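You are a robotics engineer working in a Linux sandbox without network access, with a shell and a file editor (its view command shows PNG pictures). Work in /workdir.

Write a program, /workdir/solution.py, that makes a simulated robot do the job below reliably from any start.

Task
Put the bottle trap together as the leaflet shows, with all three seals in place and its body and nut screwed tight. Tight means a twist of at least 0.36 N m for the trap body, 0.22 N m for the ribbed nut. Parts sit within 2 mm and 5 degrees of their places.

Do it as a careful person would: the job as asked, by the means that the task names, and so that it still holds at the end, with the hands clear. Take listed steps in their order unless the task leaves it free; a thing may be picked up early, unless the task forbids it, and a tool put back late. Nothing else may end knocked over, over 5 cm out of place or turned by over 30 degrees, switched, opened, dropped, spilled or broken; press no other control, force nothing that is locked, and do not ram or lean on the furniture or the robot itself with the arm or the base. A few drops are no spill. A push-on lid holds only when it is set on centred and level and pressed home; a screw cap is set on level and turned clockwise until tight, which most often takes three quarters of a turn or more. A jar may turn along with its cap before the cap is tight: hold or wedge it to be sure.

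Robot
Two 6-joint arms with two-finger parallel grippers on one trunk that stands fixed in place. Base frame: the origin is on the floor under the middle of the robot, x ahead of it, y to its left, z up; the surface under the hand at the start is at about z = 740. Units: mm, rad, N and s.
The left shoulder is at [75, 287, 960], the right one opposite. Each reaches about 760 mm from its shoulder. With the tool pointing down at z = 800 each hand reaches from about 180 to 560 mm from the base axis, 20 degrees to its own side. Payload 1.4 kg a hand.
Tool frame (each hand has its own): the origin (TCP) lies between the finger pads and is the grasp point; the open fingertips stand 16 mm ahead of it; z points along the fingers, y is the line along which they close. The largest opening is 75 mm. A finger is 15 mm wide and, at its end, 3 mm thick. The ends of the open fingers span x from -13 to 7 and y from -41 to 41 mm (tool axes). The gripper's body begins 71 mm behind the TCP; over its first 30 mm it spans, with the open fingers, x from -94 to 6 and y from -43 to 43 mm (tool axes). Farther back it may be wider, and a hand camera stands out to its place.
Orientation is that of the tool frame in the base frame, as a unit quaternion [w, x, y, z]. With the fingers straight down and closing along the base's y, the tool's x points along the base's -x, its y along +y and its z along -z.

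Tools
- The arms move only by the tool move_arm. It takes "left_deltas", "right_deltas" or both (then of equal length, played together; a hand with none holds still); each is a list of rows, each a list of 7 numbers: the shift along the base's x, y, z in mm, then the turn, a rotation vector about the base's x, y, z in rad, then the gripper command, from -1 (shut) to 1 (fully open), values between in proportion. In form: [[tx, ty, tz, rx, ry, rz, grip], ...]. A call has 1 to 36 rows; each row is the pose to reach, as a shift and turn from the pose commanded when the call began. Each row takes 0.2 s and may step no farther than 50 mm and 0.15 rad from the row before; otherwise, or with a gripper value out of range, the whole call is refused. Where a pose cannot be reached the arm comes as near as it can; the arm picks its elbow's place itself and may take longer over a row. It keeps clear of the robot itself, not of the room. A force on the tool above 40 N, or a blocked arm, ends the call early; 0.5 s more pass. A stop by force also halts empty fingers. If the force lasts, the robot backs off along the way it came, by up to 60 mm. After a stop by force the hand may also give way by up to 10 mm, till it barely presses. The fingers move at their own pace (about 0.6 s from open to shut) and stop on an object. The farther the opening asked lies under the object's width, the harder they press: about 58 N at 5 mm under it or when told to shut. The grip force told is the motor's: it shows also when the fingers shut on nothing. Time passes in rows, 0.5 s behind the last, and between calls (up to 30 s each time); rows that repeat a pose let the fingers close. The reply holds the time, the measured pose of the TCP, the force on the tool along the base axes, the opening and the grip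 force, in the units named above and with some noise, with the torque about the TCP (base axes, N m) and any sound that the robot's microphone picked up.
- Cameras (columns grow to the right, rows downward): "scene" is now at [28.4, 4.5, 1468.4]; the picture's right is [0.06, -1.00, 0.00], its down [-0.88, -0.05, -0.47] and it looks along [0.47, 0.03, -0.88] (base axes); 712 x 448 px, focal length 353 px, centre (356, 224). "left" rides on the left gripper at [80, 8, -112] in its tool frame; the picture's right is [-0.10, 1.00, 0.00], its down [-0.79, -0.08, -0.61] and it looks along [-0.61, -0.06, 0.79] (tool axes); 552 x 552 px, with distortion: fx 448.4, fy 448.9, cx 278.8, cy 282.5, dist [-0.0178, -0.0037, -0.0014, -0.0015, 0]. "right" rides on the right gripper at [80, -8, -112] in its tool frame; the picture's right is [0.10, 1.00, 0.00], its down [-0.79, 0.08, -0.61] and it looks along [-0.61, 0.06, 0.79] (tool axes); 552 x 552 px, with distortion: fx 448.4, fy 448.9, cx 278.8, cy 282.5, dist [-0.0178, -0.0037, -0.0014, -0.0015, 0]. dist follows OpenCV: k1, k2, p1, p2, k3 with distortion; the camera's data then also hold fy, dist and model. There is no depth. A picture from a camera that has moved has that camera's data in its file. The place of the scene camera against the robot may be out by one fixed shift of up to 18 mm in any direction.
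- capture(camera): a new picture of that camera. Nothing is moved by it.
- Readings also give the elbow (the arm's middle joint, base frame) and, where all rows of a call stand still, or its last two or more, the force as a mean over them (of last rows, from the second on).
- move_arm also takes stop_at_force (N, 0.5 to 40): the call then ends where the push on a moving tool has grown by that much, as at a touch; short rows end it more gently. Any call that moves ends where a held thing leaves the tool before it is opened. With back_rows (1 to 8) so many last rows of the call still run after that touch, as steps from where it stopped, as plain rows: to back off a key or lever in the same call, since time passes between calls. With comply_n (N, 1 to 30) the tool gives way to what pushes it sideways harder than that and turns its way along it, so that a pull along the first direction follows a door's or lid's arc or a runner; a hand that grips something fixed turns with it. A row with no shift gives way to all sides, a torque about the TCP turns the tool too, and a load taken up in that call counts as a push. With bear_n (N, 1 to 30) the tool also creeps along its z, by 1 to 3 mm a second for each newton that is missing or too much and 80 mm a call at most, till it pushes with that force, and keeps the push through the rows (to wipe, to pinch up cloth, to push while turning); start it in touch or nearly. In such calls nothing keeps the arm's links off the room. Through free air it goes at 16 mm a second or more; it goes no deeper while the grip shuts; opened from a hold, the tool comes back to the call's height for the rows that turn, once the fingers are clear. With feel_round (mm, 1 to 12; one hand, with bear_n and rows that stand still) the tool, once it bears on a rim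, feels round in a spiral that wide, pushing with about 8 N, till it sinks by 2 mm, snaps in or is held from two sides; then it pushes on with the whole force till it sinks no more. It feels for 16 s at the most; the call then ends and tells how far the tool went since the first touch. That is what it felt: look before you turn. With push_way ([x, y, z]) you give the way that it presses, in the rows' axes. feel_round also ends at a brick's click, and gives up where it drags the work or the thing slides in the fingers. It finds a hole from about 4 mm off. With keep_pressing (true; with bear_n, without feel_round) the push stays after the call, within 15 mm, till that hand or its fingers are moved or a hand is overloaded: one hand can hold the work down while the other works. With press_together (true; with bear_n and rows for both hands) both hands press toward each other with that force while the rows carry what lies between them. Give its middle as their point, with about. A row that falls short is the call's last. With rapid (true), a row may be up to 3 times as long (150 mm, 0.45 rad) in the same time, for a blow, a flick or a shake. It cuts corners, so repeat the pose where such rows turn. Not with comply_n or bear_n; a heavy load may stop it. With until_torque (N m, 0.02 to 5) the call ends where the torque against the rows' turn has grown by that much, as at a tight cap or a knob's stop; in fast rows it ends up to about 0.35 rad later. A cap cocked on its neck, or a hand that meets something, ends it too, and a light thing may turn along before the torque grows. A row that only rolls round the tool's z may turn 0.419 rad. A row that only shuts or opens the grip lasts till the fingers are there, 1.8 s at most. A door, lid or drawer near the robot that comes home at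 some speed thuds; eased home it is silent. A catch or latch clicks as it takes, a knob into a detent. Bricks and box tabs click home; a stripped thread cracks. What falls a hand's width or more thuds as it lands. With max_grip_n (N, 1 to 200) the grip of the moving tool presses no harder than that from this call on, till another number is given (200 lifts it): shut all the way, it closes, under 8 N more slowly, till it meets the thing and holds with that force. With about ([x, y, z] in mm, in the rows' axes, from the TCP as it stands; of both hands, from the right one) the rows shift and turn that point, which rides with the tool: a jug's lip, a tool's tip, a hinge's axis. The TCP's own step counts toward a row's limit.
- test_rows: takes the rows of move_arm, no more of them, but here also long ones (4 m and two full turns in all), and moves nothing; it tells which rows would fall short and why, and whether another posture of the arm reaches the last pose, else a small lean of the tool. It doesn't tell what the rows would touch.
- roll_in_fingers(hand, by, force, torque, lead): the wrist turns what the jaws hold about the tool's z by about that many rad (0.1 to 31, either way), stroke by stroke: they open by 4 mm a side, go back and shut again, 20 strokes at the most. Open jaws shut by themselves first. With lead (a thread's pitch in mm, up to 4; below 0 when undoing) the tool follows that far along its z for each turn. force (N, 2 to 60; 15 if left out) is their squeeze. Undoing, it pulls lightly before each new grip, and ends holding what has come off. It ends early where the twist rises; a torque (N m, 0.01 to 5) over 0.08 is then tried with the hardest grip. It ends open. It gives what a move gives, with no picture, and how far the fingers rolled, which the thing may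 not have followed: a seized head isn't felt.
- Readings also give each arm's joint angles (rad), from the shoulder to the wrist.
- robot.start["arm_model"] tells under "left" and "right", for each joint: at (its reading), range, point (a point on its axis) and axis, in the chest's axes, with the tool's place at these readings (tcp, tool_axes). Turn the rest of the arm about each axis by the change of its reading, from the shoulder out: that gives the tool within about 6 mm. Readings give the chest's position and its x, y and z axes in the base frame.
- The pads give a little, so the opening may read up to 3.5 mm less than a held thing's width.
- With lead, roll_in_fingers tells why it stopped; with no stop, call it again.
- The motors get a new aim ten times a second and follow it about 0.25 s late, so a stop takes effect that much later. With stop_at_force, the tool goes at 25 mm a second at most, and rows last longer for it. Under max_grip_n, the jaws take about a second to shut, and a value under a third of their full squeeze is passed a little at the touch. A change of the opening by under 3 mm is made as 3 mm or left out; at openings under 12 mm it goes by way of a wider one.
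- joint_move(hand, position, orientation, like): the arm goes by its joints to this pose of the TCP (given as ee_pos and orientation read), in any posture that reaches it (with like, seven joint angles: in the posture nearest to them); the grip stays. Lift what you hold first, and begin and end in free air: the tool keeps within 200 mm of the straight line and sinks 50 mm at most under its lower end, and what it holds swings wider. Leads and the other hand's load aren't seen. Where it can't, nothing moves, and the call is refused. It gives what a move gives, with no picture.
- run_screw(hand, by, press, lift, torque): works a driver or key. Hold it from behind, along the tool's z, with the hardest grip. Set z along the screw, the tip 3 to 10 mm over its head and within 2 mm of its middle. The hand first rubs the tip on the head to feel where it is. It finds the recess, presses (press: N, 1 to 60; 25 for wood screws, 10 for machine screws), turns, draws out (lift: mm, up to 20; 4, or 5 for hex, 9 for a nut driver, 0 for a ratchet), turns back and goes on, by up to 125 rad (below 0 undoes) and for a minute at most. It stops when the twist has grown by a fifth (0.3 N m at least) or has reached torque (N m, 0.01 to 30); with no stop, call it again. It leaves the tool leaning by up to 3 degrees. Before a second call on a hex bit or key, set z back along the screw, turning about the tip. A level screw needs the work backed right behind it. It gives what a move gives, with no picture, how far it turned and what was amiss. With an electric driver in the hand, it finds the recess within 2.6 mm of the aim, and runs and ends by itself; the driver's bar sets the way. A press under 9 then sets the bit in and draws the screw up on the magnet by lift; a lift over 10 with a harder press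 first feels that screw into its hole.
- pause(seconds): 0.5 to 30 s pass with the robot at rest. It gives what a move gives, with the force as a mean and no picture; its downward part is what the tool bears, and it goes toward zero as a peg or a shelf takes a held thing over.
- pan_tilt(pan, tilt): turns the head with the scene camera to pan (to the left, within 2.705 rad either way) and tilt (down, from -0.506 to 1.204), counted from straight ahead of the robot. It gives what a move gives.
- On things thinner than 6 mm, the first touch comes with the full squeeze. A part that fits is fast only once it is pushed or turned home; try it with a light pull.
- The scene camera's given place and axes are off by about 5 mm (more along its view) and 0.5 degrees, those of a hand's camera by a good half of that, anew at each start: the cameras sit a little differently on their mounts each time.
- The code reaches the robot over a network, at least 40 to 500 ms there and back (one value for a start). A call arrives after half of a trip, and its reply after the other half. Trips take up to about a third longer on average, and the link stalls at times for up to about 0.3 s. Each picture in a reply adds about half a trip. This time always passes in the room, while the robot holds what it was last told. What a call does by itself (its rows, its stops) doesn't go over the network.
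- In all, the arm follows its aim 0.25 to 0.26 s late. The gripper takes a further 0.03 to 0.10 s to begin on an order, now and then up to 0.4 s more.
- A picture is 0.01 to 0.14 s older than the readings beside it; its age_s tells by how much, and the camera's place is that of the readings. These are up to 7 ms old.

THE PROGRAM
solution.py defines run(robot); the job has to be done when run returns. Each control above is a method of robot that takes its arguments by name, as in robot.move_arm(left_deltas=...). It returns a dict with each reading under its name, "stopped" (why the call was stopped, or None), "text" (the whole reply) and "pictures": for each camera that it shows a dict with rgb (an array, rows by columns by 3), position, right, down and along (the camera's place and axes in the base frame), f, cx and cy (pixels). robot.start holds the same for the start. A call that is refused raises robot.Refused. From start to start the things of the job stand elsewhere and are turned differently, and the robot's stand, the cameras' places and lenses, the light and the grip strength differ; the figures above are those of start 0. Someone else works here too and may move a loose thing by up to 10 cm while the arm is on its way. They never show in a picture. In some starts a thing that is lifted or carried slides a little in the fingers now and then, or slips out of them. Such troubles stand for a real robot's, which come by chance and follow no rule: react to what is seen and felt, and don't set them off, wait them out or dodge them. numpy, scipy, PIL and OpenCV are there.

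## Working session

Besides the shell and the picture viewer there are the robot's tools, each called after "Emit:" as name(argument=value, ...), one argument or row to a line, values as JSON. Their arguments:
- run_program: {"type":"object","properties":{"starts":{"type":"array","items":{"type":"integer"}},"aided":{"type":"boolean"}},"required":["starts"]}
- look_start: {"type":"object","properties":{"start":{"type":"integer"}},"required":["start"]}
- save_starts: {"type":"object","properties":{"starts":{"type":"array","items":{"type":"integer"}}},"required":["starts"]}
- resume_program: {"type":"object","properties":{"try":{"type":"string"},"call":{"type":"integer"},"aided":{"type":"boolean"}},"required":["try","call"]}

Start 0 reads:
time_s: 0.0
left_ee_pos: [255.0, 96.6, 1017.7]
left_orientation: [0.0, 0.001, 1.0, -0.004]
left_ft_force: [1.0, 0.3, 0.1]
left_moment: [-0.03, 0.03, 0.01]
left_grip_width: 75.0
left_finger_force: 0.1
left_joint angles: [0.703, 0.166, 0.0, 1.496, 1.477, 1.566, 0.7]
left_elbow: [108.2, 259.1, 1220.1]
right_ee_pos: [302.3, -143.0, 983.5]
right_orientation: [0.002, -0.002, 1.0, -0.001]
right_ft_force: [-0.4, -0.1, 0.5]
right_moment: [-0.01, 0.0, -0.02]
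right_grip_width: 75.0
right_finger_force: 0.0
right_joint angles: [0.503, 0.204, 0.0, 1.585, 1.349, 1.574, 0.501]
right_elbow: [125.1, -263.8, 1218.0]
chest position: [-0.1, 0.0, 960.1]
chest axes: [[1.0, 0.0004, 0.0], [-0.0004, 1.0, 0.0], [0.0, 0.0, 1.0]]
head pan, tilt: [0.061, 1.08]
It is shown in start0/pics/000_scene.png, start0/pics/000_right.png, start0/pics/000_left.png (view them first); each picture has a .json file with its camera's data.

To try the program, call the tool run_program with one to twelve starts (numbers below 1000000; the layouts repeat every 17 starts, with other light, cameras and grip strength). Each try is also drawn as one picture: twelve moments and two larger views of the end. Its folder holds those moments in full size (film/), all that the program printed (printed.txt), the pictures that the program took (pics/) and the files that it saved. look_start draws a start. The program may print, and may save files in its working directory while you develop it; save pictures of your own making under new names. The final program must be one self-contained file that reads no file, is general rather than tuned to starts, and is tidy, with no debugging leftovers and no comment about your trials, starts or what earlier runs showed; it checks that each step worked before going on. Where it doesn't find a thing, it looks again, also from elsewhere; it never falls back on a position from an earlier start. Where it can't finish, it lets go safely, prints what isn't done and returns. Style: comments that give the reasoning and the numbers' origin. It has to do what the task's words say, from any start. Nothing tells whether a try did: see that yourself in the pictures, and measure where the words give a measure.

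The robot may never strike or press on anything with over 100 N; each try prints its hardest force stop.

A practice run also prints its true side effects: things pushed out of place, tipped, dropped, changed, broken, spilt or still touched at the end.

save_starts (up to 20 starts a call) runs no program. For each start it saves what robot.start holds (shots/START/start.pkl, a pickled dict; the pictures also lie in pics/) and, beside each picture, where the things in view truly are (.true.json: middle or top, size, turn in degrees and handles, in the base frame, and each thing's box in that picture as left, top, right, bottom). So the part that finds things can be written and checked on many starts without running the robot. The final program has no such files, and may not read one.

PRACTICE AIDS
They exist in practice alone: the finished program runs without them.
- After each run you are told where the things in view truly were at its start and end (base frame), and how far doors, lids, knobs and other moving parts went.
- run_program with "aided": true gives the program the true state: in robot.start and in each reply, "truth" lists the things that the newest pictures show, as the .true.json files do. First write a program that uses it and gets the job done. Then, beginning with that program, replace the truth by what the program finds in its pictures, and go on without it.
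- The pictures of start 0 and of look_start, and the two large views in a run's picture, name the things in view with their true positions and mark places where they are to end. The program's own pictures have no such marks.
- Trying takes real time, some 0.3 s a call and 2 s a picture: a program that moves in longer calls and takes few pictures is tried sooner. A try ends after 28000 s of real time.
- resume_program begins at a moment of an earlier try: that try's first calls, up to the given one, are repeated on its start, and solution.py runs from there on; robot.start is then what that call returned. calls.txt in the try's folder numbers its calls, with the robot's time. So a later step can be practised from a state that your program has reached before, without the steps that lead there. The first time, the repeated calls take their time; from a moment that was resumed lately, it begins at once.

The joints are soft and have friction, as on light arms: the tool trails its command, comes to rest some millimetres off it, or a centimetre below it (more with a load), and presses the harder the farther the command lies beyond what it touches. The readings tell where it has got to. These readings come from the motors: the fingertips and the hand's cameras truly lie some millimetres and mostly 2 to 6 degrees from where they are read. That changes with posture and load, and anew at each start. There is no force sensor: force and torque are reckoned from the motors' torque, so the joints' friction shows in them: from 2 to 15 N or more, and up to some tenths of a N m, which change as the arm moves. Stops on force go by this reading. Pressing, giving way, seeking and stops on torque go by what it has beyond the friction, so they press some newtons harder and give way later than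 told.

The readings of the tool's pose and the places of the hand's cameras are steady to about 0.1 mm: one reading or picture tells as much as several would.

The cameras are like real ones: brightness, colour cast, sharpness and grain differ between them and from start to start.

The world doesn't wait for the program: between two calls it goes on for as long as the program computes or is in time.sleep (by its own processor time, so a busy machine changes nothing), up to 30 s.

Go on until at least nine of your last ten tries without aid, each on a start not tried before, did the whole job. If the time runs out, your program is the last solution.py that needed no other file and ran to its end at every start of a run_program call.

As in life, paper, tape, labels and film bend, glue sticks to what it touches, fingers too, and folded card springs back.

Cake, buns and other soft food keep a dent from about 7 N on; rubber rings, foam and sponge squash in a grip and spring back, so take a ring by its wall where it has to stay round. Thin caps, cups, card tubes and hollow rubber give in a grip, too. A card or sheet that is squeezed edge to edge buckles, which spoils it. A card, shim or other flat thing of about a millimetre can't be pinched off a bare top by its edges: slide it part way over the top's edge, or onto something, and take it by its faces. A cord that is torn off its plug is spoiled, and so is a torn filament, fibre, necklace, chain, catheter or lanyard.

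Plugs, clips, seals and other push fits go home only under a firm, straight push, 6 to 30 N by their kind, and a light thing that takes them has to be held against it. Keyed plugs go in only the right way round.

```bash
cd /workdir; ls -laR . | head -50; cat start0/pics/*.json; nproc; free -g; python3 -V
```

```text
.:
total 16
drwxr-xr-x  4 agent agent 4096 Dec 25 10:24 .
drwxr-xr-x 22 root  root  4096 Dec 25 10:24 ..
drwxr-xr-x  2 agent agent 4096 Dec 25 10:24 pics
drwxr-xr-x  3 agent agent 4096 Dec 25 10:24 start0

./pics:
total 8
drwxr-xr-x 2 agent agent 4096 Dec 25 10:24 .
drwxr-xr-x 4 agent agent 4096 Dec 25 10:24 ..

./start0:
total 12
drwxr-xr-x 3 agent agent 4096 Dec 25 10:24 .
drwxr-xr-x 4 agent agent 4096 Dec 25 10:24 ..
drwxr-xr-x 2 agent agent 4096 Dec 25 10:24 pics

./start0/pics:
total 1072
drwxr-xr-x 2 agent agent   4096 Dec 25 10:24 .
drwxr-xr-x 3 agent agent   4096 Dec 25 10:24 ..
-rw-r--r-- 1 agent agent    278 Jan  1  1970 000_left.json
-rw-r--r-- 1 agent agent 310828 Jan  1  1970 000_left.png
-rw-r--r-- 1 agent agent    279 Jan  1  1970 000_right.json
-rw-r--r-- 1 agent agent 338753 Jan  1  1970 000_right.png
-rw-r--r-- 1 agent agent    193 Jan  1  1970 000_scene.json
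-rw-r--r-- 1 agent agent 422112 Jan  1  1970 000_scene.png
{"position": [175.0, 104.8, 1128.8], "right": [0.0976, 0.9952, -0.0055], "down": [0.7877, -0.0739, 0.6116], "along": [0.6083, -0.064, -0.7911], "f": 448.4, "cx": 278.8, "cy": 282.5, "fy": 448.9, "dist": [-0.0178, -0.0037, -0.0014, -0.0015, 0], "model": "radial", "age_s": 0.138}{"position": [221.6, -151.4, 1095.0], "right": [-0.1019, 0.9948, -0.0011], "down": [0.7846, 0.0811, 0.6147], "along": [0.6116, 0.0619, -0.7887], "f": 448.4, "cx": 278.8, "cy": 282.5, "fy": 448.9, "dist": [-0.0178, -0.0037, -0.0014, -0.0015, 0], "model": "radial", "age_s": 0.104}{"position": [28.4, 4.5, 1468.4], "right": [0.0609, -0.9981, 0.0], "down": [-0.8803, -0.0537, -0.4715], "along": [0.4706, 0.0287, -0.8819], "f": 352.8, "cx": 356.0, "cy": 224.0, "age_s": 0.126}2
               total        used        free      shared  buff/cache   available
Mem:               3           0           3           0           0           3
Swap:              0           0           0
Python 3.13.15
```

View /workdir/start0/pics/000_scene.png

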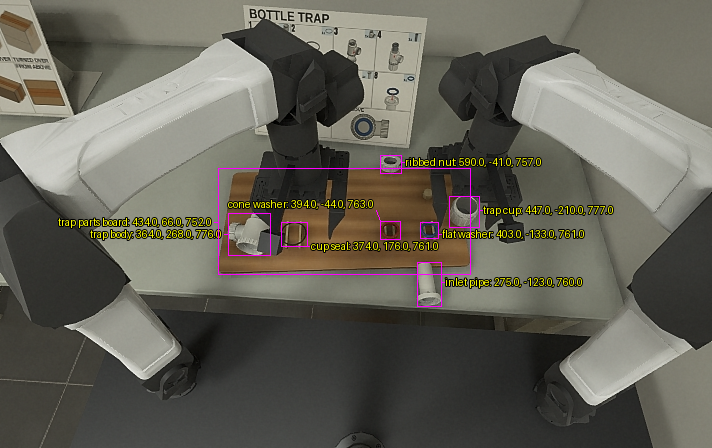

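View /workdir/start0/pics/000_right.png

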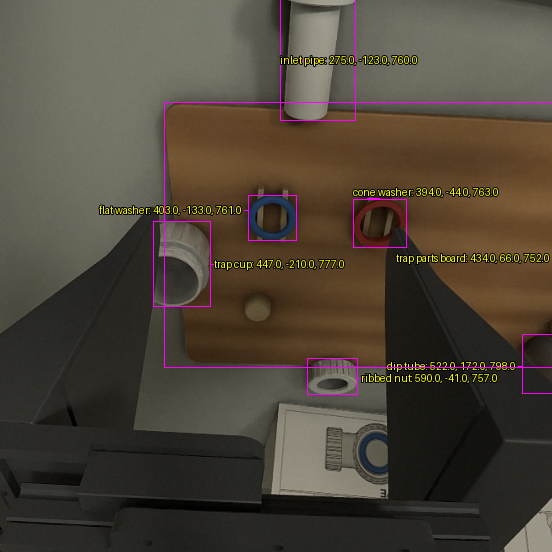

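View /workdir/start0/pics/000_left.png

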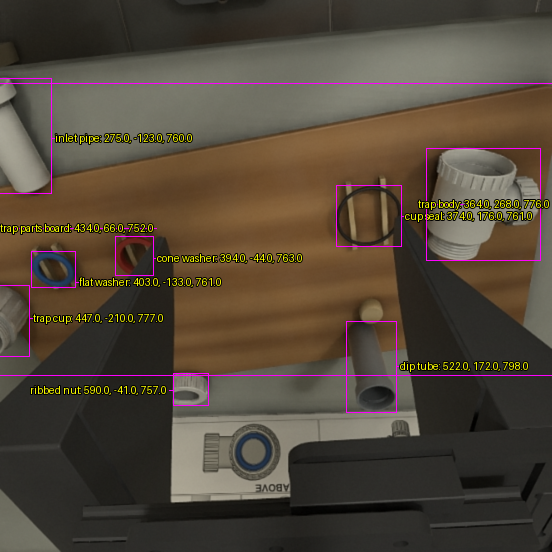

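Emit:
save_starts(
  starts=[0,1,2,3,4,5,6,7,8,9,10,11,12,13,14,15,16],
)

```text
shots/0: start.pkl, pics/000_scene.true.json, pics/000_right.true.json, pics/000_left.true.json
shots/1: start.pkl, pics/000_scene.true.json, pics/000_right.true.json, pics/000_left.true.json
shots/2: start.pkl, pics/000_scene.true.json, pics/000_right.true.json, pics/000_left.true.json
shots/3: start.pkl, pics/000_scene.true.json, pics/000_right.true.json, pics/000_left.true.json
shots/4: start.pkl, pics/000_scene.true.json, pics/000_right.true.json, pics/000_left.true.json
shots/5: start.pkl, pics/000_scene.true.json, pics/000_right.true.json, pics/000_left.true.json
shots/6: start.pkl, pics/000_scene.true.json, pics/000_right.true.json, pics/000_left.true.json
shots/7: start.pkl, pics/000_scene.true.json, pics/000_right.true.json, pics/000_left.true.json
shots/8: start.pkl, pics/000_scene.true.json, pics/000_right.true.json, pics/000_left.true.json
shots/9: start.pkl, pics/000_scene.true.json, pics/000_right.true.json, pics/000_left.true.json
shots/10: start.pkl, pics/000_scene.true.json, pics/000_right.true.json, pics/000_left.true.json
shots/11: start.pkl, pics/000_scene.true.json, pics/000_right.true.json, pics/000_left.true.json
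shots/12: start.pkl, pics/000_scene.true.json, pics/000_right.true.json, pics/000_left.true.json
shots/13: start.pkl, pics/000_scene.true.json, pics/000_right.true.json, pics/000_left.true.json
shots/14: start.pkl, pics/000_scene.true.json, pics/000_right.true.json, pics/000_left.true.json
shots/15: start.pkl, pics/000_scene.true.json, pics/000_right.true.json, pics/000_left.true.json
shots/16: start.pkl, pics/000_scene.true.json, pics/000_right.true.json, pics/000_left.true.json
```

Emit:
look_start(
  start=1,
)

```text
time_s: 0.0
left_ee_pos: [262.1, 75.2, 984.4]
left_orientation: [0.0, 0.0, 1.0, -0.004]
left_ft_force: [0.4, -0.7, 0.9]
left_moment: [-0.02, -0.01, -0.04]
left_grip_width: 75.0
left_finger_force: 0.1
left_joint angles: [0.738, 0.23, 0.0, 1.55, 1.356, 1.566, 0.737]
left_elbow: [119.0, 245.9, 1217.1]
right_ee_pos: [298.9, -147.5, 983.3]
right_orientation: [-0.001, 0.0, 1.0, 0.003]
right_ft_force: [-0.2, 0.0, 0.0]
right_moment: [0.0, -0.02, 0.0]
right_grip_width: 75.0
right_finger_force: 0.2
right_joint angles: [0.49, 0.187, 0.0, 1.607, 1.347, 1.566, 0.492]
right_elbow: [121.0, -267.1, 1219.1]
chest position: [-0.2, -0.1, 960.0]
chest axes: [[1.0, 0.0004, 0.0], [-0.0004, 1.0, 0.0], [0.0, 0.0, 1.0]]
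head pan, tilt: [-0.264, 1.108]
pictures: runs/002_start1/pics/000_scene.png, runs/002_start1/pics/000_right.png, runs/002_start1/pics/000_left.png
```

```bash
cd /workdir; cat shots/0/pics/000_scene.true.json; echo; cat shots/0/pics/000_left.true.json; echo; python3 -c "
import pickle
d=pickle.load(open('shots/0/start.pkl','rb'))
for k,v in d.items():
    if k=='pictures':
        for c,p in v.items(): print(c,{a:(b if a!='rgb' else b.shape) for a,b in p.items()})
    else: print(k,':',v)
"; pip list 2>/dev/null
```

```text
{"time_s": 0.0, "things": [{"name": "trap cup", "centre": [447.0, -210.0, 777.0], "size": [60.0, 60.0, 54.0], "yaw": -107.0, "tilt": 0, "foot_top_z": [750.0, 804.0], "box": [449, 196, 479, 227]}, {"name": "cup seal", "centre": [374.0, 176.0, 761.0], "size": [60.0, 60.0, 4.0], "yaw": -85.0, "tilt": 0, "foot_top_z": [759.0, 762.0], "box": [281, 222, 307, 246]}, {"name": "dip tube", "centre": [522.0, 172.0, 798.0], "size": [38.0, 38.0, 97.0], "yaw": 132.0, "tilt": 0, "foot_top_z": [750.0, 847.0]}, {"name": "cone washer", "centre": [394.0, -44.0, 763.0], "size": [44.0, 44.0, 8.0], "yaw": -85.0, "tilt": 0, "foot_top_z": [759.0, 767.0], "box": [380, 221, 400, 239]}, {"name": "inlet pipe", "centre": [275.0, -123.0, 760.0], "size": [48.0, 48.0, 83.0], "yaw": -79.0, "tilt": 84, "foot_top_z": [722.0, 798.0], "box": [417, 262, 441, 306]}, {"name": "flat washer", "centre": [403.0, -133.0, 761.0], "size": [41.0, 41.0, 4.0], "yaw": -85.0, "tilt": 0, "foot_top_z": [759.0, 763.0], "box": [420, 222, 438, 238]}, {"name": "trap body", "centre": [364.0, 268.0, 776.0], "size": [87.0, 60.0, 82.0], "yaw": 84.0, "tilt": 93, "foot_top_z": [739.0, 814.0], "box": [228, 213, 270, 255]}, {"name": "ribbed nut", "centre": [590.0, -41.0, 757.0], "size": [54.0, 54.0, 19.0], "yaw":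 -166.0, "tilt": 17, "foot_top_z": [739.0, 775.0], "box": [380, 155, 401, 173]}, {"name": "trap parts board", "centre": [434.0, 66.0, 752.0], "size": [560.0, 270.0, 24.0], "yaw": -85.0, "tilt": 0, "foot_top_z": [740.0, 764.0], "box": [218, 168, 470, 274]}]}
{"time_s": 0.0, "things": [{"name": "trap cup", "centre": [447.0, -210.0, 777.0], "size": [60.0, 60.0, 54.0], "yaw": -107.0, "tilt": 0, "foot_top_z": [750.0, 804.0], "box": [-7, 285, 29, 356]}, {"name": "cup seal", "centre": [374.0, 176.0, 761.0], "size": [60.0, 60.0, 4.0], "yaw": -85.0, "tilt": 0, "foot_top_z": [759.0, 762.0], "box": [336, 185, 401, 246]}, {"name": "dip tube", "centre": [522.0, 172.0, 798.0], "size": [38.0, 38.0, 97.0], "yaw": 132.0, "tilt": 0, "foot_top_z": [750.0, 847.0], "box": [346, 321, 396, 412]}, {"name": "cone washer", "centre": [394.0, -44.0, 763.0], "size": [44.0, 44.0, 8.0], "yaw": -85.0, "tilt": 0, "foot_top_z": [759.0, 767.0], "box": [115, 236, 153, 275]}, {"name": "inlet pipe", "centre": [275.0, -123.0, 760.0], "size": [48.0, 48.0, 83.0], "yaw": -79.0, "tilt": 84, "foot_top_z": [722.0, 798.0], "box": [-7, 78, 51, 193]}, {"name": "flat washer", "centre": [403.0, -133.0, 761.0], "size": [41.0, 41.0, 4.0], "yaw": -85.0, "tilt": 0, "foot_top_z": [759.0, 763.0], "box": [31, 251, 75, 287]}, {"name": "trap body", "centre": [364.0, 268.0, 776.0], "size": [87.0, 60.0, 82.0], "yaw": 84.0, "tilt": 93, "foot_top_z": [739.0, 814.0], "box": [426, 148, 540, 260]}, {"name": "ribbed nut", "centre": [590.0, -41.0, 757.0], "size": [54.0, 54.0, 19.0], "yaw": -166.0, "tilt": 17, "foot_top_z": [739.0, 775.0], "box": [173, 373, 208, 405]}, {"name": "trap parts board", "centre": [434.0, 66.0, 752.0], "size": [560.0, 270.0, 24.0], "yaw": -85.0, "tilt": 0, "foot_top_z": [740.0, 764.0], "box": [-7, 83, 560, 375]}]}
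stopped : None
text : time_s: 0.0
left_ee_pos: [255.0, 96.6, 1017.7]
left_orientation: [0.0, 0.001, 1.0, -0.004]
left_ft_force: [1.0, 0.3, 0.1]
left_moment: [-0.03, 0.03, 0.01]
left_grip_width: 75.0
left_finger_force: 0.1
left_joint angles: [0.703, 0.166, 0.0, 1.496, 1.477, 1.566, 0.7]
left_elbow: [108.2, 259.1, 1220.1]
right_ee_pos: [302.3, -143.0, 983.5]
right_orientation: [0.002, -0.002, 1.0, -0.001]
right_ft_force: [-0.4, -0.1, 0.5]
right_moment: [-0.01, 0.0, -0.02]
right_grip_width: 75.0
right_finger_force: 0.0
right_joint angles: [0.503, 0.204, 0.0, 1.585, 1.349, 1.574, 0.501]
right_elbow: [125.1, -263.8, 1218.0]
chest position: [-0.1, 0.0, 960.1]
chest axes: [[1.0, 0.0004, 0.0], [-0.0004, 1.0, 0.0], [0.0, 0.0, 1.0]]
head pan, tilt: [0.061, 1.08]
time_s : 0.0
left_ee_pos : [255.0, 96.6, 1017.7]
left_orientation : [0.0, 0.001, 1.0, -0.004]
left_ft_force : [1.0, 0.3, 0.1]
left_moment : [-0.03, 0.03, 0.01]
left_grip_width : 75.0
left_finger_force : 0.1
left_joint angles : [0.703, 0.166, 0.0, 1.496, 1.477, 1.566, 0.7]
left_elbow : [108.2, 259.1, 1220.1]
right_ee_pos : [302.3, -143.0, 983.5]
right_orientation : [0.002, -0.002, 1.0, -0.001]
right_ft_force : [-0.4, -0.1, 0.5]
right_moment : [-0.01, 0.0, -0.02]
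right_grip_width : 75.0
right_finger_force : 0.0
right_joint angles : [0.503, 0.204, 0.0, 1.585, 1.349, 1.574, 0.501]
right_elbow : [125.1, -263.8, 1218.0]
chest position : [-0.1, 0.0, 960.1]
chest axes : [[1.0, 0.0004, 0.0], [-0.0004, 1.0, 0.0], [0.0, 0.0, 1.0]]
head pan, tilt : [0.061, 1.08]
scene {'position': array([  28.4,    4.5, 1468.4]), 'right': array([ 0.0609, -0.9981,  0.    ]), 'down': array([-0.8803, -0.0537, -0.4715]), 'along': array([ 0.4706,  0.0287, -0.8819]), 'f': 352.8, 'cx': 356.0, 'cy': 224.0, 'age_s': 0.126, 'rgb': (448, 712, 3)}
right {'position': array([ 221.6, -151.4, 1095. ]), 'right': array([-0.1019,  0.9948, -0.0011]), 'down': array([0.7846, 0.0811, 0.6147]), 'along': array([ 0.6116,  0.0619, -0.7887]), 'f': 448.4, 'cx': 278.8, 'cy': 282.5, 'fy': 448.9, 'dist': array([-0.0178, -0.0037, -0.0014, -0.0015,  0.    ]), 'model': 'radial', 'age_s': 0.104, 'rgb': (552, 552, 3)}
left {'position': array([ 175. ,  104.8, 1128.8]), 'right': array([ 0.0976,  0.9952, -0.0055]), 'down': array([ 0.7877, -0.0739,  0.6116]), 'along': array([ 0.6083, -0.064 , -0.7911]), 'f': 448.4, 'cx': 278.8, 'cy': 282.5, 'fy': 448.9, 'dist': array([-0.0178, -0.0037, -0.0014, -0.0015,  0.    ]), 'model': 'radial', 'age_s': 0.138, 'rgb': (552, 552, 3)}
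arm_model : {'left': {'at': [0.7025, 0.16633, 0.0, 1.49557, 1.4762, 1.56556, 0.70075], 'range': [[-2.58309, 3.01942], [-1.53589, 2.05949], [0.0, 0.0], [0.03491, 3.05433], [-1.53589, 1.53589], [0.03491, 3.10669], [-2.05949, 2.05949]], 'point': [[60.0, 300.0, -40.9], [75.2, 287.1, 0.0], [75.2, 287.1, 0.0], [108.6, 258.8, 260.4], [299.0, 97.6, 297.8], [329.3, 72.0, 224.0], [299.2, 97.3, 188.5]], 'axis': [[0.0, 0.0, -1.0], [0.6462, 0.7632, 0.0], [0.0, 0.0, 0.0], [0.6462, 0.7632, 0.0], [0.6462, 0.7632, 0.0], [0.7632, -0.6462, 0.0036], [0.0006, 0.0063, 1.0]], 'slides': [False, False, False, False, False, False, False], 'tcp': [255.1, 96.5, 57.6], 'tool_axes': [[-1.0, 0.0018, 0.0006], [0.0018, 1.0, -0.0063], [-0.0006, -0.0063, -1.0]]}, 'right': {'at': [0.50335, 0.20473, 0.0, 1.58458, 1.34966, 1.57394, 0.50039], 'range': [[-2.58309, 3.01942], [-1.53589, 2.05949], [0.0, 0.0], [0.03491, 3.05433], [-1.53589, 1.53589], [0.03491, 3.10669], [-2.05949, 2.05949]], 'point': [[60.0, -300.0, -40.9], [77.5, -290.3, 0.0], [77.5, -290.3, 0.0], [124.5, -264.4, 258.5], [345.4, -142.8, 264.0], [380.2, -123.7, 190.1], [345.7, -142.8, 154.7]], 'axis': [[0.0, 0.0, 1.0], [-0.4824, 0.8759, 0.0], [0.0, 0.0, 0.0], [-0.4824, 0.8759, 0.0], [-0.4824, 0.8759, 0.0], [-0.8759, -0.4824, -0.0026], [0.0037, -0.0014, -1.0]], 'slides': [False, False, False, False, False, False, False], 'tcp': [302.2, -143.1, 23.5], 'tool_axes': [[-1.0, -0.003, -0.0037], [-0.003, 1.0, -0.0015], [0.0037, -0.0014, -1.0]]}}
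```

View /workdir/runs/002_start1/pics/000_scene.png

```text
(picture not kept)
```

```bash
cd /workdir; python3 -c "
import json,pickle,numpy as np,cv2
for s in range(17):
    T={}
    for c in ['scene','left','right']:
        for t in json.load(open(f'shots/{s}/pics/000_{c}.true.json'))['things']: T[t['name']]=t
    print('--',s)
    for n in sorted(T):
        t=T[n]; print('  ',n,t['centre'],t['size'],t['yaw'],t['tilt'],t['foot_top_z'],{k:v for k,v in t.items() if k not in ('name','centre','size','yaw','tilt','foot_top_z','box')} or '')
ims=[pickle.load(open(f'shots/{s}/start.pkl','rb'))['pictures']['scene']['rgb'] for s in range(17)]
ims.append(ims[0]*0)
for k in range(3):
    g=np.vstack([np.hstack(ims[6*k+2*r:6*k+2*r+2]) for r in range(3)])
    cv2.imwrite(f'pics/all{k}.png',g[:,:,::-1])
"
```

```text
-- 0
   cone washer [394.0, -44.0, 763.0] [44.0, 44.0, 8.0] -85.0 0 [759.0, 767.0] 
   cup seal [374.0, 176.0, 761.0] [60.0, 60.0, 4.0] -85.0 0 [759.0, 762.0] 
   dip tube [522.0, 172.0, 798.0] [38.0, 38.0, 97.0] 132.0 0 [750.0, 847.0] 
   flat washer [403.0, -133.0, 761.0] [41.0, 41.0, 4.0] -85.0 0 [759.0, 763.0] 
   inlet pipe [275.0, -123.0, 760.0] [48.0, 48.0, 83.0] -79.0 84 [722.0, 798.0] 
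   ribbed nut [590.0, -41.0, 757.0] [54.0, 54.0, 19.0] -166.0 17 [739.0, 775.0] 
   trap body [364.0, 268.0, 776.0] [87.0, 60.0, 82.0] 84.0 93 [739.0, 814.0] 
   trap cup [447.0, -210.0, 777.0] [60.0, 60.0, 54.0] -107.0 0 [750.0, 804.0] 
   trap parts board [434.0, 66.0, 752.0] [560.0, 270.0, 24.0] -85.0 0 [740.0, 764.0] 
-- 1
   cone washer [307.0, -134.0, 763.0] [44.0, 44.0, 8.0] -84.0 0 [759.0, 767.0] 
   cup seal [283.0, 85.0, 761.0] [60.0, 60.0, 4.0] -84.0 0 [759.0, 762.0] 
   dip tube [234.0, -38.0, 798.0] [38.0, 38.0, 97.0] 170.0 0 [750.0, 847.0] 
   flat washer [317.0, -224.0, 761.0] [41.0, 41.0, 4.0] -84.0 0 [759.0, 763.0] 
   inlet pipe [436.0, -248.0, 791.0] [48.0, 48.0, 83.0] -157.0 0 [750.0, 833.0] 
   ribbed nut [264.0, -293.0, 759.0] [54.0, 54.0, 19.0] 14.0 0 [750.0, 769.0] 
   trap body [404.0, 124.0, 779.0] [87.0, 60.0, 82.0] -63.0 93 [746.0, 812.0] 
   trap cup [474.0, -28.0, 777.0] [60.0, 60.0, 54.0] -57.0 0 [750.0, 804.0] 
   trap leaflet [673.0, -15.0, 873.0] [420.0, 193.0, 265.0] -83.0 0 [740.0, 1005.0] 
   trap parts board [345.0, -24.0, 752.0] [560.0, 270.0, 24.0] -84.0 0 [740.0, 764.0] 
-- 2
   cone washer [294.0, 35.0, 763.0] [44.0, 44.0, 8.0] -96.0 0 [759.0, 767.0] 
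   cup seal [317.0, 254.0, 761.0] [60.0, 60.0, 4.0] -96.0 0 [759.0, 762.0] 
   dip tube [405.0, 174.0, 798.0] [38.0, 38.0, 97.0] 169.0 0 [750.0, 847.0] 
   flat washer [285.0, -54.0, 761.0] [41.0, 41.0, 4.0] -96.0 0 [759.0, 763.0] 
   inlet pipe [392.0, -138.0, 791.0] [48.0, 48.0, 83.0] 28.0 0 [750.0, 833.0] 
   ribbed nut [370.0, 330.0, 759.0] [54.0, 54.0, 19.0] -31.0 0 [750.0, 769.0] 
   trap body [491.0, 130.0, 773.0] [87.0, 60.0, 82.0] -67.0 90 [731.0, 815.0] 
   trap cup [295.0, 143.0, 777.0] [60.0, 60.0, 54.0] -113.0 0 [750.0, 804.0] 
   trap leaflet [683.0, 97.0, 873.0] [420.0, 193.0, 265.0] -83.0 0 [740.0, 1005.0] 
   trap parts board [355.0, 135.0, 752.0] [560.0, 270.0, 24.0] -96.0 0 [740.0, 764.0] 
-- 3
   cone washer [346.0, -45.0, 763.0] [44.0, 44.0, 8.0] -90.0 0 [759.0, 767.0] 
   cup seal [346.0, 175.0, 761.0] [60.0, 60.0, 4.0] -90.0 0 [759.0, 762.0] 
   dip tube [580.0, 266.0, 757.0] [38.0, 38.0, 97.0] -88.0 88 [733.0, 781.0] 
   flat washer [346.0, -135.0, 761.0] [41.0, 41.0, 4.0] -90.0 0 [759.0, 763.0] 
   inlet pipe [204.0, -35.0, 755.0] [48.0, 48.0, 83.0] 90.0 90 [722.0, 789.0] 
   ribbed nut [529.0, 15.0, 759.0] [54.0, 54.0, 19.0] 58.0 0 [750.0, 769.0] 
   trap body [544.0, 108.0, 773.0] [87.0, 60.0, 82.0] -18.0 90 [731.0, 816.0] 
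   trap cup [441.0, 15.0, 777.0] [60.0, 60.0, 54.0] 102.0 0 [750.0, 804.0] 
   trap leaflet [717.0, 108.0, 873.0] [420.0, 193.0, 265.0] -94.0 0 [740.0, 1005.0] 
   trap parts board [396.0, 60.0, 752.0] [560.0, 270.0, 24.0] -90.0 0 [740.0, 764.0] 
-- 4
   cone washer [394.0, -21.0, 763.0] [44.0, 44.0, 8.0] -94.0 0 [759.0, 767.0] 
   cup seal [410.0, 199.0, 761.0] [60.0, 60.0, 4.0] -94.0 0 [759.0, 762.0] 
   dip tube [583.0, 277.0, 798.0] [38.0, 38.0, 97.0] -157.0 0 [750.0, 847.0] 
   flat washer [387.0, -110.0, 761.0] [41.0, 41.0, 4.0] -94.0 0 [759.0, 763.0] 
   inlet pipe [360.0, 66.0, 791.0] [48.0, 48.0, 83.0] -160.0 0 [750.0, 833.0] 
   ribbed nut [316.0, -46.0, 759.0] [54.0, 54.0, 19.0] 156.0 0 [750.0, 769.0] 
   trap body [391.0, 322.0, 776.0] [87.0, 60.0, 82.0] 107.0 93 [739.0, 814.0] 
   trap cup [513.0, 58.0, 777.0] [60.0, 60.0, 54.0] -72.0 0 [750.0, 804.0] 
   trap parts board [451.0, 81.0, 752.0] [560.0, 270.0, 24.0] -94.0 0 [740.0, 764.0] 
-- 5
   cone washer [366.0, -146.0, 763.0] [44.0, 44.0, 8.0] -87.0 0 [759.0, 767.0] 
   cup seal [356.0, 74.0, 761.0] [60.0, 60.0, 4.0] -87.0 0 [759.0, 762.0] 
   dip tube [473.0, 304.0, 757.0] [38.0, 38.0, 97.0] 3.0 88 [729.0, 786.0] 
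   flat washer [370.0, -236.0, 761.0] [41.0, 41.0, 4.0] -87.0 0 [759.0, 763.0] 
   inlet pipe [322.0, -51.0, 791.0] [48.0, 48.0, 83.0] 99.0 0 [750.0, 833.0] 
   ribbed nut [510.0, -272.0, 759.0] [54.0, 54.0, 19.0] -132.0 0 [750.0, 769.0] 
   trap body [480.0, 129.0, 777.0] [87.0, 60.0, 82.0] -89.0 93 [741.0, 813.0] 
   trap cup [516.0, -108.0, 777.0] [60.0, 60.0, 54.0] 129.0 0 [750.0, 804.0] 
   trap parts board [411.0, -39.0, 752.0] [560.0, 270.0, 24.0] -87.0 0 [740.0, 764.0] 
-- 6
   cone washer [394.0, -135.0, 763.0] [44.0, 44.0, 8.0] -93.0 0 [759.0, 767.0] 
   cup seal [404.0, 85.0, 761.0] [60.0, 60.0, 4.0] -93.0 0 [759.0, 762.0] 
   dip tube [518.0, -247.0, 798.0] [38.0, 38.0, 97.0] -139.0 0 [750.0, 847.0] 
   flat washer [390.0, -224.0, 761.0] [41.0, 41.0, 4.0] -93.0 0 [759.0, 763.0] 
   inlet pipe [323.0, -19.0, 791.0] [48.0, 48.0, 83.0] -172.0 0 [750.0, 833.0] 
   ribbed nut [592.0, 1.0, 758.0] [54.0, 54.0, 19.0] -165.0 19 [738.0, 778.0] 
   trap body [538.0, 268.0, 770.0] [87.0, 60.0, 82.0] 147.0 107 [719.0, 820.0] 
   trap cup [468.0, 1.0, 777.0] [60.0, 60.0, 54.0] 92.0 0 [750.0, 804.0] 
   trap parts board [449.0, -32.0, 752.0] [560.0, 270.0, 24.0] -93.0 0 [740.0, 764.0] 
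-- 7
   cone washer [342.0, -145.0, 763.0] [44.0, 44.0, 8.0] -92.0 0 [759.0, 767.0] 
   cup seal [349.0, 75.0, 761.0] [60.0, 60.0, 4.0] -92.0 0 [759.0, 762.0] 
   dip tube [208.0, -95.0, 755.0] [38.0, 38.0, 97.0] -81.0 90 [732.0, 779.0] 
   flat washer [339.0, -235.0, 761.0] [41.0, 41.0, 4.0] -92.0 0 [759.0, 763.0] 
   inlet pipe [444.0, 9.0, 791.0] [48.0, 48.0, 83.0] 50.0 0 [750.0, 833.0] 
   ribbed nut [535.0, -88.0, 758.0] [54.0, 54.0, 19.0] -38.0 19 [736.0, 779.0] 
   trap body [471.0, 225.0, 775.0] [87.0, 60.0, 82.0] 20.0 90 [738.0, 812.0] 
   trap cup [548.0, 113.0, 774.0] [60.0, 60.0, 54.0] -171.0 21 [736.0, 812.0] 
   trap parts board [395.0, -42.0, 752.0] [560.0, 270.0, 24.0] -92.0 0 [740.0, 764.0] 
-- 8
   cone washer [284.0, -215.0, 763.0] [44.0, 44.0, 8.0] -90.0 0 [759.0, 767.0] 
   cup seal [284.0, 5.0, 761.0] [60.0, 60.0, 4.0] -90.0 0 [759.0, 762.0] 
   dip tube [212.0, -100.0, 798.0] [38.0, 38.0, 97.0] 176.0 0 [750.0, 847.0] 
   flat washer [284.0, -305.0, 761.0] [41.0, 41.0, 4.0] -90.0 0 [759.0, 763.0] 
   inlet pipe [206.0, -242.0, 791.0] [48.0, 48.0, 83.0] -5.0 0 [750.0, 833.0] 
   ribbed nut [418.0, -184.0, 759.0] [54.0, 54.0, 19.0] 122.0 0 [750.0, 769.0] 
   trap body [471.0, -53.0, 775.0] [87.0, 60.0, 82.0] -118.0 81 [735.0, 815.0] 
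   trap cup [406.0, 152.0, 777.0] [60.0, 60.0, 54.0] -68.0 0 [750.0, 804.0] 
   trap leaflet [649.0, -115.0, 873.0] [420.0, 193.0, 265.0] -91.0 0 [740.0, 1005.0] 
   trap parts board [334.0, -110.0, 752.0] [560.0, 270.0, 24.0] -90.0 0 [740.0, 764.0] 
-- 9
   cone washer [392.0, -135.0, 763.0] [44.0, 44.0, 8.0] -84.0 0 [759.0, 767.0] 
   cup seal [371.0, 85.0, 761.0] [60.0, 60.0, 4.0] -84.0 0 [759.0, 762.0] 
   dip tube [399.0, 20.0, 798.0] [38.0, 38.0, 97.0] -100.0 0 [750.0, 847.0] 
   flat washer [400.0, -224.0, 761.0] [41.0, 41.0, 4.0] -84.0 0 [759.0, 763.0] 
   inlet pipe [524.0, -272.0, 791.0] [48.0, 48.0, 83.0] -16.0 0 [750.0, 833.0] 
   ribbed nut [560.0, -89.0, 759.0] [54.0, 54.0, 19.0] 81.0 0 [750.0, 769.0] 
   trap body [380.0, 222.0, 776.0] [87.0, 60.0, 82.0] 125.0 93 [738.0, 814.0] 
   trap cup [518.0, 172.0, 777.0] [60.0, 60.0, 54.0] 156.0 0 [750.0, 804.0] 
   trap parts board [431.0, -25.0, 752.0] [560.0, 270.0, 24.0] -84.0 0 [740.0, 764.0] 
-- 10
   cone washer [337.0, 4.0, 763.0] [44.0, 44.0, 8.0] -86.0 0 [759.0, 767.0] 
   cup seal [321.0, 223.0, 761.0] [60.0, 60.0, 4.0] -86.0 0 [759.0, 762.0] 
   dip tube [307.0, 104.0, 798.0] [38.0, 38.0, 97.0] 127.0 0 [750.0, 847.0] 
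   flat washer [344.0, -86.0, 761.0] [41.0, 41.0, 4.0] -86.0 0 [759.0, 763.0] 
   inlet pipe [483.0, 144.0, 791.0] [48.0, 48.0, 83.0] 12.0 0 [750.0, 833.0] 
   ribbed nut [385.0, 89.0, 759.0] [54.0, 54.0, 19.0] -100.0 0 [750.0, 769.0] 
   trap body [453.0, 325.0, 776.0] [87.0, 60.0, 82.0] -171.0 93 [739.0, 814.0] 
   trap cup [413.0, -181.0, 774.0] [60.0, 60.0, 54.0] 49.0 19 [734.0, 813.0] 
   trap parts board [379.0, 112.0, 752.0] [560.0, 270.0, 24.0] -86.0 0 [740.0, 764.0] 
-- 11
   cone washer [425.0, 12.0, 763.0] [44.0, 44.0, 8.0] -93.0 0 [759.0, 767.0] 
   cup seal [438.0, 232.0, 761.0] [60.0, 60.0, 4.0] -93.0 0 [759.0, 762.0] 
   dip tube [587.0, 61.0, 798.0] [38.0, 38.0, 97.0] 87.0 0 [750.0, 847.0] 
   flat washer [420.0, -78.0, 761.0] [41.0, 41.0, 4.0] -93.0 0 [759.0, 763.0] 
   inlet pipe [358.0, -146.0, 791.0] [48.0, 48.0, 83.0] 59.0 0 [750.0, 833.0] 
   ribbed nut [350.0, 262.0, 758.0] [54.0, 54.0, 19.0] 106.0 20 [737.0, 779.0] 
   trap body [332.0, 168.0, 772.0] [87.0, 60.0, 82.0] 82.0 82 [726.0, 817.0] 
   trap cup [558.0, 138.0, 777.0] [60.0, 60.0, 54.0] -15.0 0 [750.0, 804.0] 
   trap parts board [481.0, 114.0, 752.0] [560.0, 270.0, 24.0] -93.0 0 [740.0, 764.0] 
-- 12
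   cone washer [419.0, -97.0, 763.0] [44.0, 44.0, 8.0] -82.0 0 [759.0, 767.0] 
   cup seal [387.0, 121.0, 761.0] [60.0, 60.0, 4.0] -82.0 0 [759.0, 762.0] 
   dip tube [553.0, 124.0, 798.0] [38.0, 38.0, 97.0] 149.0 0 [750.0, 847.0] 
   flat washer [433.0, -186.0, 761.0] [41.0, 41.0, 4.0] -82.0 0 [759.0, 763.0] 
   inlet pipe [371.0, -262.0, 791.0] [48.0, 48.0, 83.0] -132.0 0 [750.0, 833.0] 
   ribbed nut [338.0, -115.0, 759.0] [54.0, 54.0, 19.0] -141.0 0 [750.0, 769.0] 
   trap body [389.0, 241.0, 776.0] [87.0, 60.0, 82.0] -178.0 93 [739.0, 814.0] 
   trap cup [539.0, 19.0, 777.0] [60.0, 60.0, 54.0] 159.0 0 [750.0, 804.0] 
   trap parts board [454.0, 14.0, 752.0] [560.0, 270.0, 24.0] -82.0 0 [740.0, 764.0] 
-- 13
   cone washer [396.0, -7.0, 763.0] [44.0, 44.0, 8.0] -92.0 0 [759.0, 767.0] 
   cup seal [403.0, 213.0, 761.0] [60.0, 60.0, 4.0] -92.0 0 [759.0, 762.0] 
   dip tube [543.0, 111.0, 798.0] [38.0, 38.0, 97.0] 164.0 0 [750.0, 847.0] 
   flat washer [393.0, -97.0, 761.0] [41.0, 41.0, 4.0] -92.0 0 [759.0, 763.0] 
   inlet pipe [576.0, -29.0, 791.0] [48.0, 48.0, 83.0] 153.0 0 [750.0, 833.0] 
   ribbed nut [496.0, 45.0, 759.0] [54.0, 54.0, 19.0] 168.0 0 [750.0, 769.0] 
   trap body [564.0, 287.0, 776.0] [87.0, 60.0, 82.0] -40.0 93 [738.0, 814.0] 
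   trap cup [397.0, 102.0, 777.0] [60.0, 60.0, 54.0] -68.0 0 [750.0, 804.0] 
   trap parts board [450.0, 96.0, 752.0] [560.0, 270.0, 24.0] -92.0 0 [740.0, 764.0] 
-- 14
   cone washer [398.0, -117.0, 763.0] [44.0, 44.0, 8.0] -87.0 0 [759.0, 767.0] 
   cup seal [386.0, 103.0, 761.0] [60.0, 60.0, 4.0] -87.0 0 [759.0, 762.0] 
   dip tube [363.0, -33.0, 798.0] [38.0, 38.0, 97.0] -173.0 0 [750.0, 847.0] 
   flat washer [403.0, -207.0, 761.0] [41.0, 41.0, 4.0] -87.0 0 [759.0, 763.0] 
   inlet pipe [473.0, -186.0, 791.0] [48.0, 48.0, 83.0] 53.0 0 [750.0, 833.0] 
   ribbed nut [578.0, -43.0, 759.0] [54.0, 54.0, 19.0] 107.0 0 [750.0, 769.0] 
   trap body [466.0, 90.0, 776.0] [87.0, 60.0, 82.0] 87.0 93 [739.0, 814.0] 
   trap cup [301.0, -126.0, 774.0] [60.0, 60.0, 54.0] 145.0 22 [734.0, 815.0] 
   trap parts board [442.0, -10.0, 752.0] [560.0, 270.0, 24.0] -87.0 0 [740.0, 764.0] 
-- 15
   cone washer [297.0, -116.0, 763.0] [44.0, 44.0, 8.0] -83.0 0 [759.0, 767.0] 
   cup seal [270.0, 102.0, 761.0] [60.0, 60.0, 4.0] -83.0 0 [759.0, 762.0] 
   dip tube [219.0, -170.0, 798.0] [38.0, 38.0, 97.0] 56.0 0 [750.0, 847.0] 
   flat washer [307.0, -206.0, 761.0] [41.0, 41.0, 4.0] -83.0 0 [759.0, 763.0] 
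   inlet pipe [231.0, -11.0, 791.0] [48.0, 48.0, 83.0] 176.0 0 [750.0, 833.0] 
   ribbed nut [394.0, -17.0, 759.0] [54.0, 54.0, 19.0] 131.0 0 [750.0, 769.0] 
   trap body [358.0, 136.0, 776.0] [87.0, 60.0, 82.0] 11.0 93 [739.0, 814.0] 
   trap cup [470.0, 127.0, 773.0] [60.0, 60.0, 54.0] 26.0 17 [736.0, 810.0] 
   trap leaflet [672.0, -4.0, 873.0] [420.0, 193.0, 265.0] -104.0 0 [740.0, 1005.0] 
   trap parts board [334.0, -6.0, 752.0] [560.0, 270.0, 24.0] -83.0 0 [740.0, 764.0] 
-- 16
   cone washer [293.0, -102.0, 763.0] [44.0, 44.0, 8.0] -91.0 0 [759.0, 767.0] 
   cup seal [295.0, 118.0, 761.0] [60.0, 60.0, 4.0] -91.0 0 [759.0, 762.0] 
   dip tube [360.0, -88.0, 798.0] [38.0, 38.0, 97.0] -110.0 0 [750.0, 847.0] 
   flat washer [292.0, -192.0, 761.0] [41.0, 41.0, 4.0] -91.0 0 [759.0, 763.0] 
   inlet pipe [235.0, -34.0, 791.0] [48.0, 48.0, 83.0] -116.0 0 [750.0, 833.0] 
   ribbed nut [201.0, -241.0, 758.0] [54.0, 54.0, 19.0] 129.0 20 [736.0, 780.0] 
   trap body [390.0, 253.0, 776.0] [87.0, 60.0, 82.0] -122.0 93 [739.0, 814.0] 
   trap cup [474.0, 20.0, 777.0] [60.0, 60.0, 54.0] 104.0 0 [750.0, 804.0] 
   trap leaflet [653.0, 122.0, 873.0] [420.0, 193.0, 265.0] -85.0 0 [740.0, 1005.0] 
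   trap parts board [344.0, 2.0, 752.0] [560.0, 270.0, 24.0] -91.0 0 [740.0, 764.0] 
```

View /workdir/pics/all0.png

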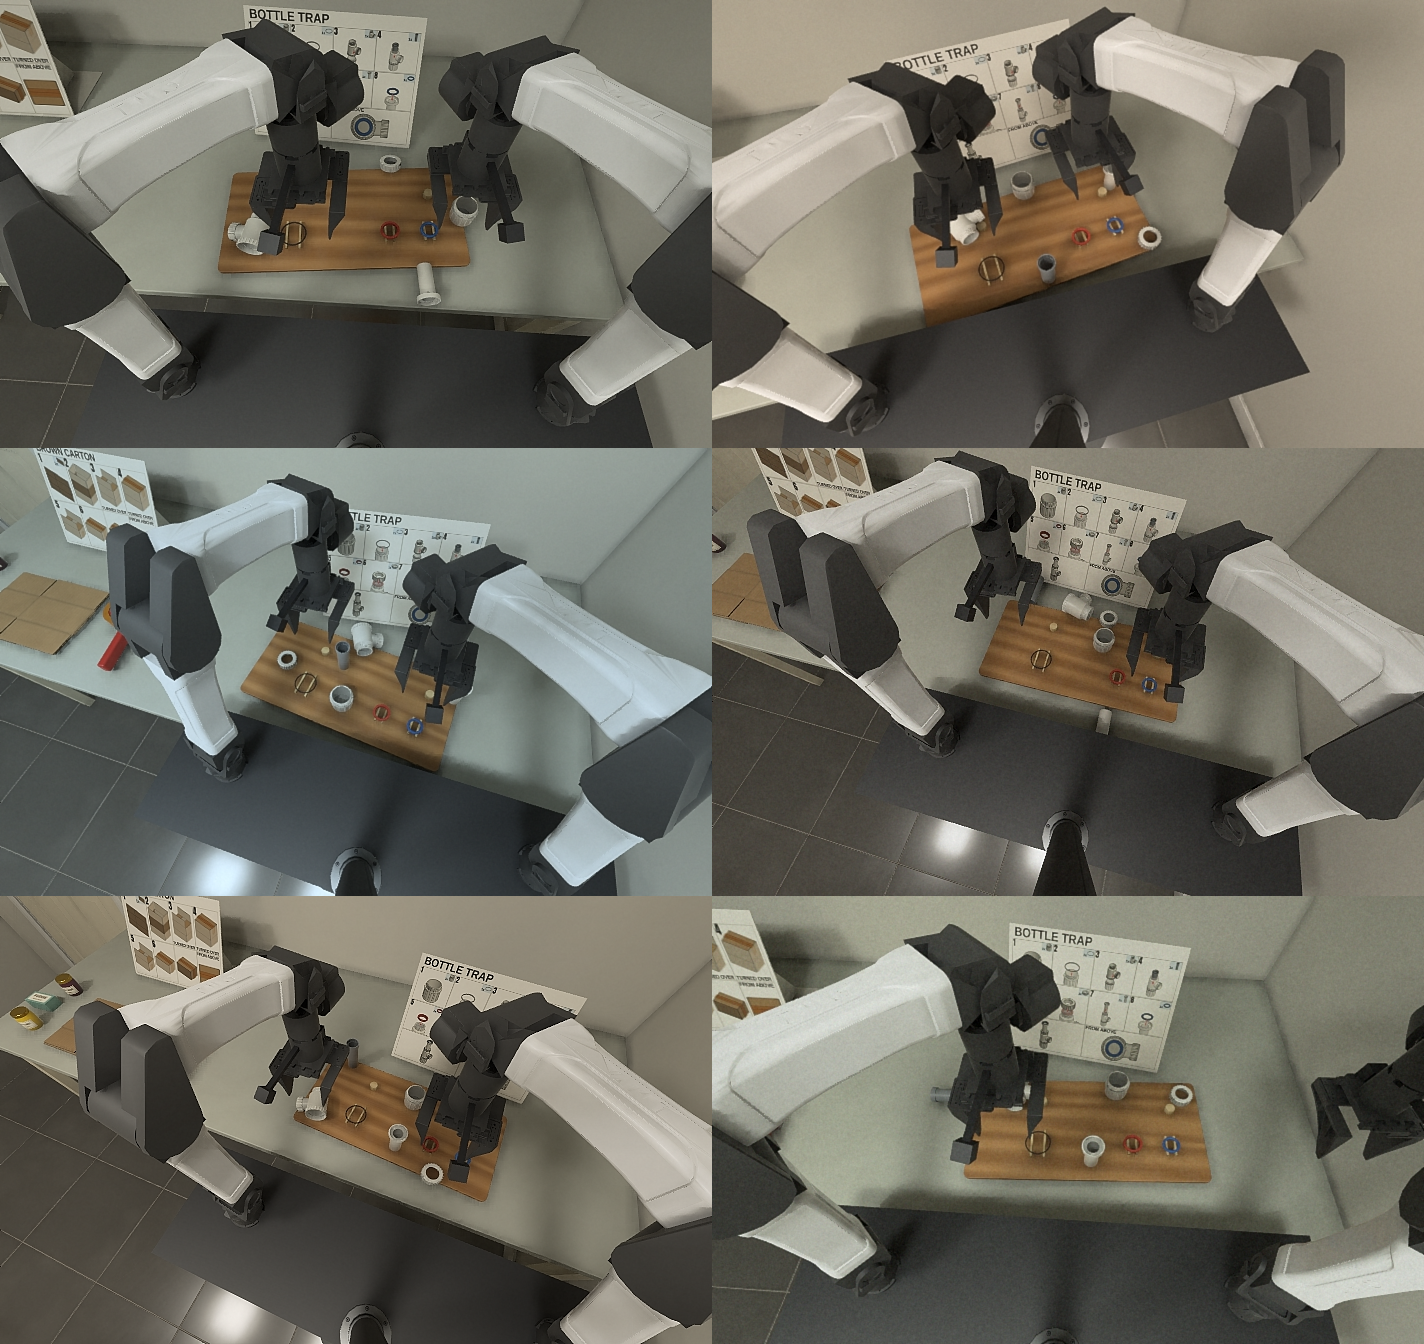

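```bash
mkdir -p /workdir/dev; cd /workdir; cat > dev/base0.py <<'EOF'
import numpy as np, cv2, pickle
from scipy.spatial.transform import Rotation as Rot
DOWN=np.array([[-1.,0,0],[0,1,0],[0,0,-1]])
def q2R(q): return Rot.from_quat([q[1],q[2],q[3],q[0]]).as_matrix()
def rv(v): return Rot.from_rotvec(np.array(v,float)).as_matrix()
def Rz(a): return rv([0,0,a])
def Ry(a): return rv([0,a,0])
def Rx(a): return rv([a,0,0])
class B:
    def __init__(s,robot):
        s.r=robot; s.last=robot.start
        s.cmd={h:(np.array(s.last[h+'_ee_pos'],float),q2R(s.last[h+'_orientation'])) for h in('left','right')}
        s.g={'left':1.,'right':1.}
        s.n=0
    def pose(s,h): return np.array(s.last[h+'_ee_pos'],float),q2R(s.last[h+'_orientation'])
    def go(s,h,p,R=None,g=None,step=40,hold=0,**kw):
        p0,R0=s.cmd[h]; p=np.array(p,float)
        if R is None:R=R0
        if g is None:g=s.g[h]
        w=Rot.from_matrix(R@R0.T).as_rotvec(); d=p-p0
        n=int(max(1,np.ceil(np.linalg.norm(d)/step),np.ceil(np.linalg.norm(w)/0.14)))
        rows=[list(map(float,np.r_[d*k/n,w*k/n,g])) for k in range(1,n+1)]
        rows+= [rows[-1]]*hold
        s.last=s.r.move_arm(**{h+'_deltas':rows},**kw)
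        s.cmd[h]=(p,R); s.g[h]=g
        q,Q=s.pose(h)
        print('go',h,np.round(p,1),'err',np.round(q-p,1),np.round(np.degrees(Rot.from_matrix(Q@R.T).as_rotvec()),1),'F',s.last[h+'_ft_force'],s.last[h+'_moment'],'w',s.last[h+'_grip_width'],s.last['stopped'],list(s.last.get('pictures',{})))
        return s.last
    def cap(s,c,tag=''):
        r=s.r.capture(camera=c)
        s.n+=1
        pickle.dump(r,open(f'cap_{s.n:03d}_{c}{tag}.pkl','wb'))
        return r
EOF
cat dev/base0.py > solution.py; cat >> solution.py <<'EOF'
def run(robot):
    b=B(robot)
    b.go('right',[300,-330,1000])
    print(b.last['text'])
    r=b.cap('scene'); print(r.keys()); print(r['text'])
    for (x,y,z,a) in [(450,100,1020,0.6),(570,190,1010,0.75),(570,110,1010,0.75),(570,30,1010,0.75),(560,30,940,0.75),(560,110,940,0.75),(560,190,940,0.75),(540,190,880,0.75),(540,110,880,0.75),(540,30,880,0.75)]:
        b.go('left',[x,y,z],Ry(-a)@DOWN,hold=2)
        b.cap('left')
    print(b.last['text'])
EOF
```

```text
(no output)
```

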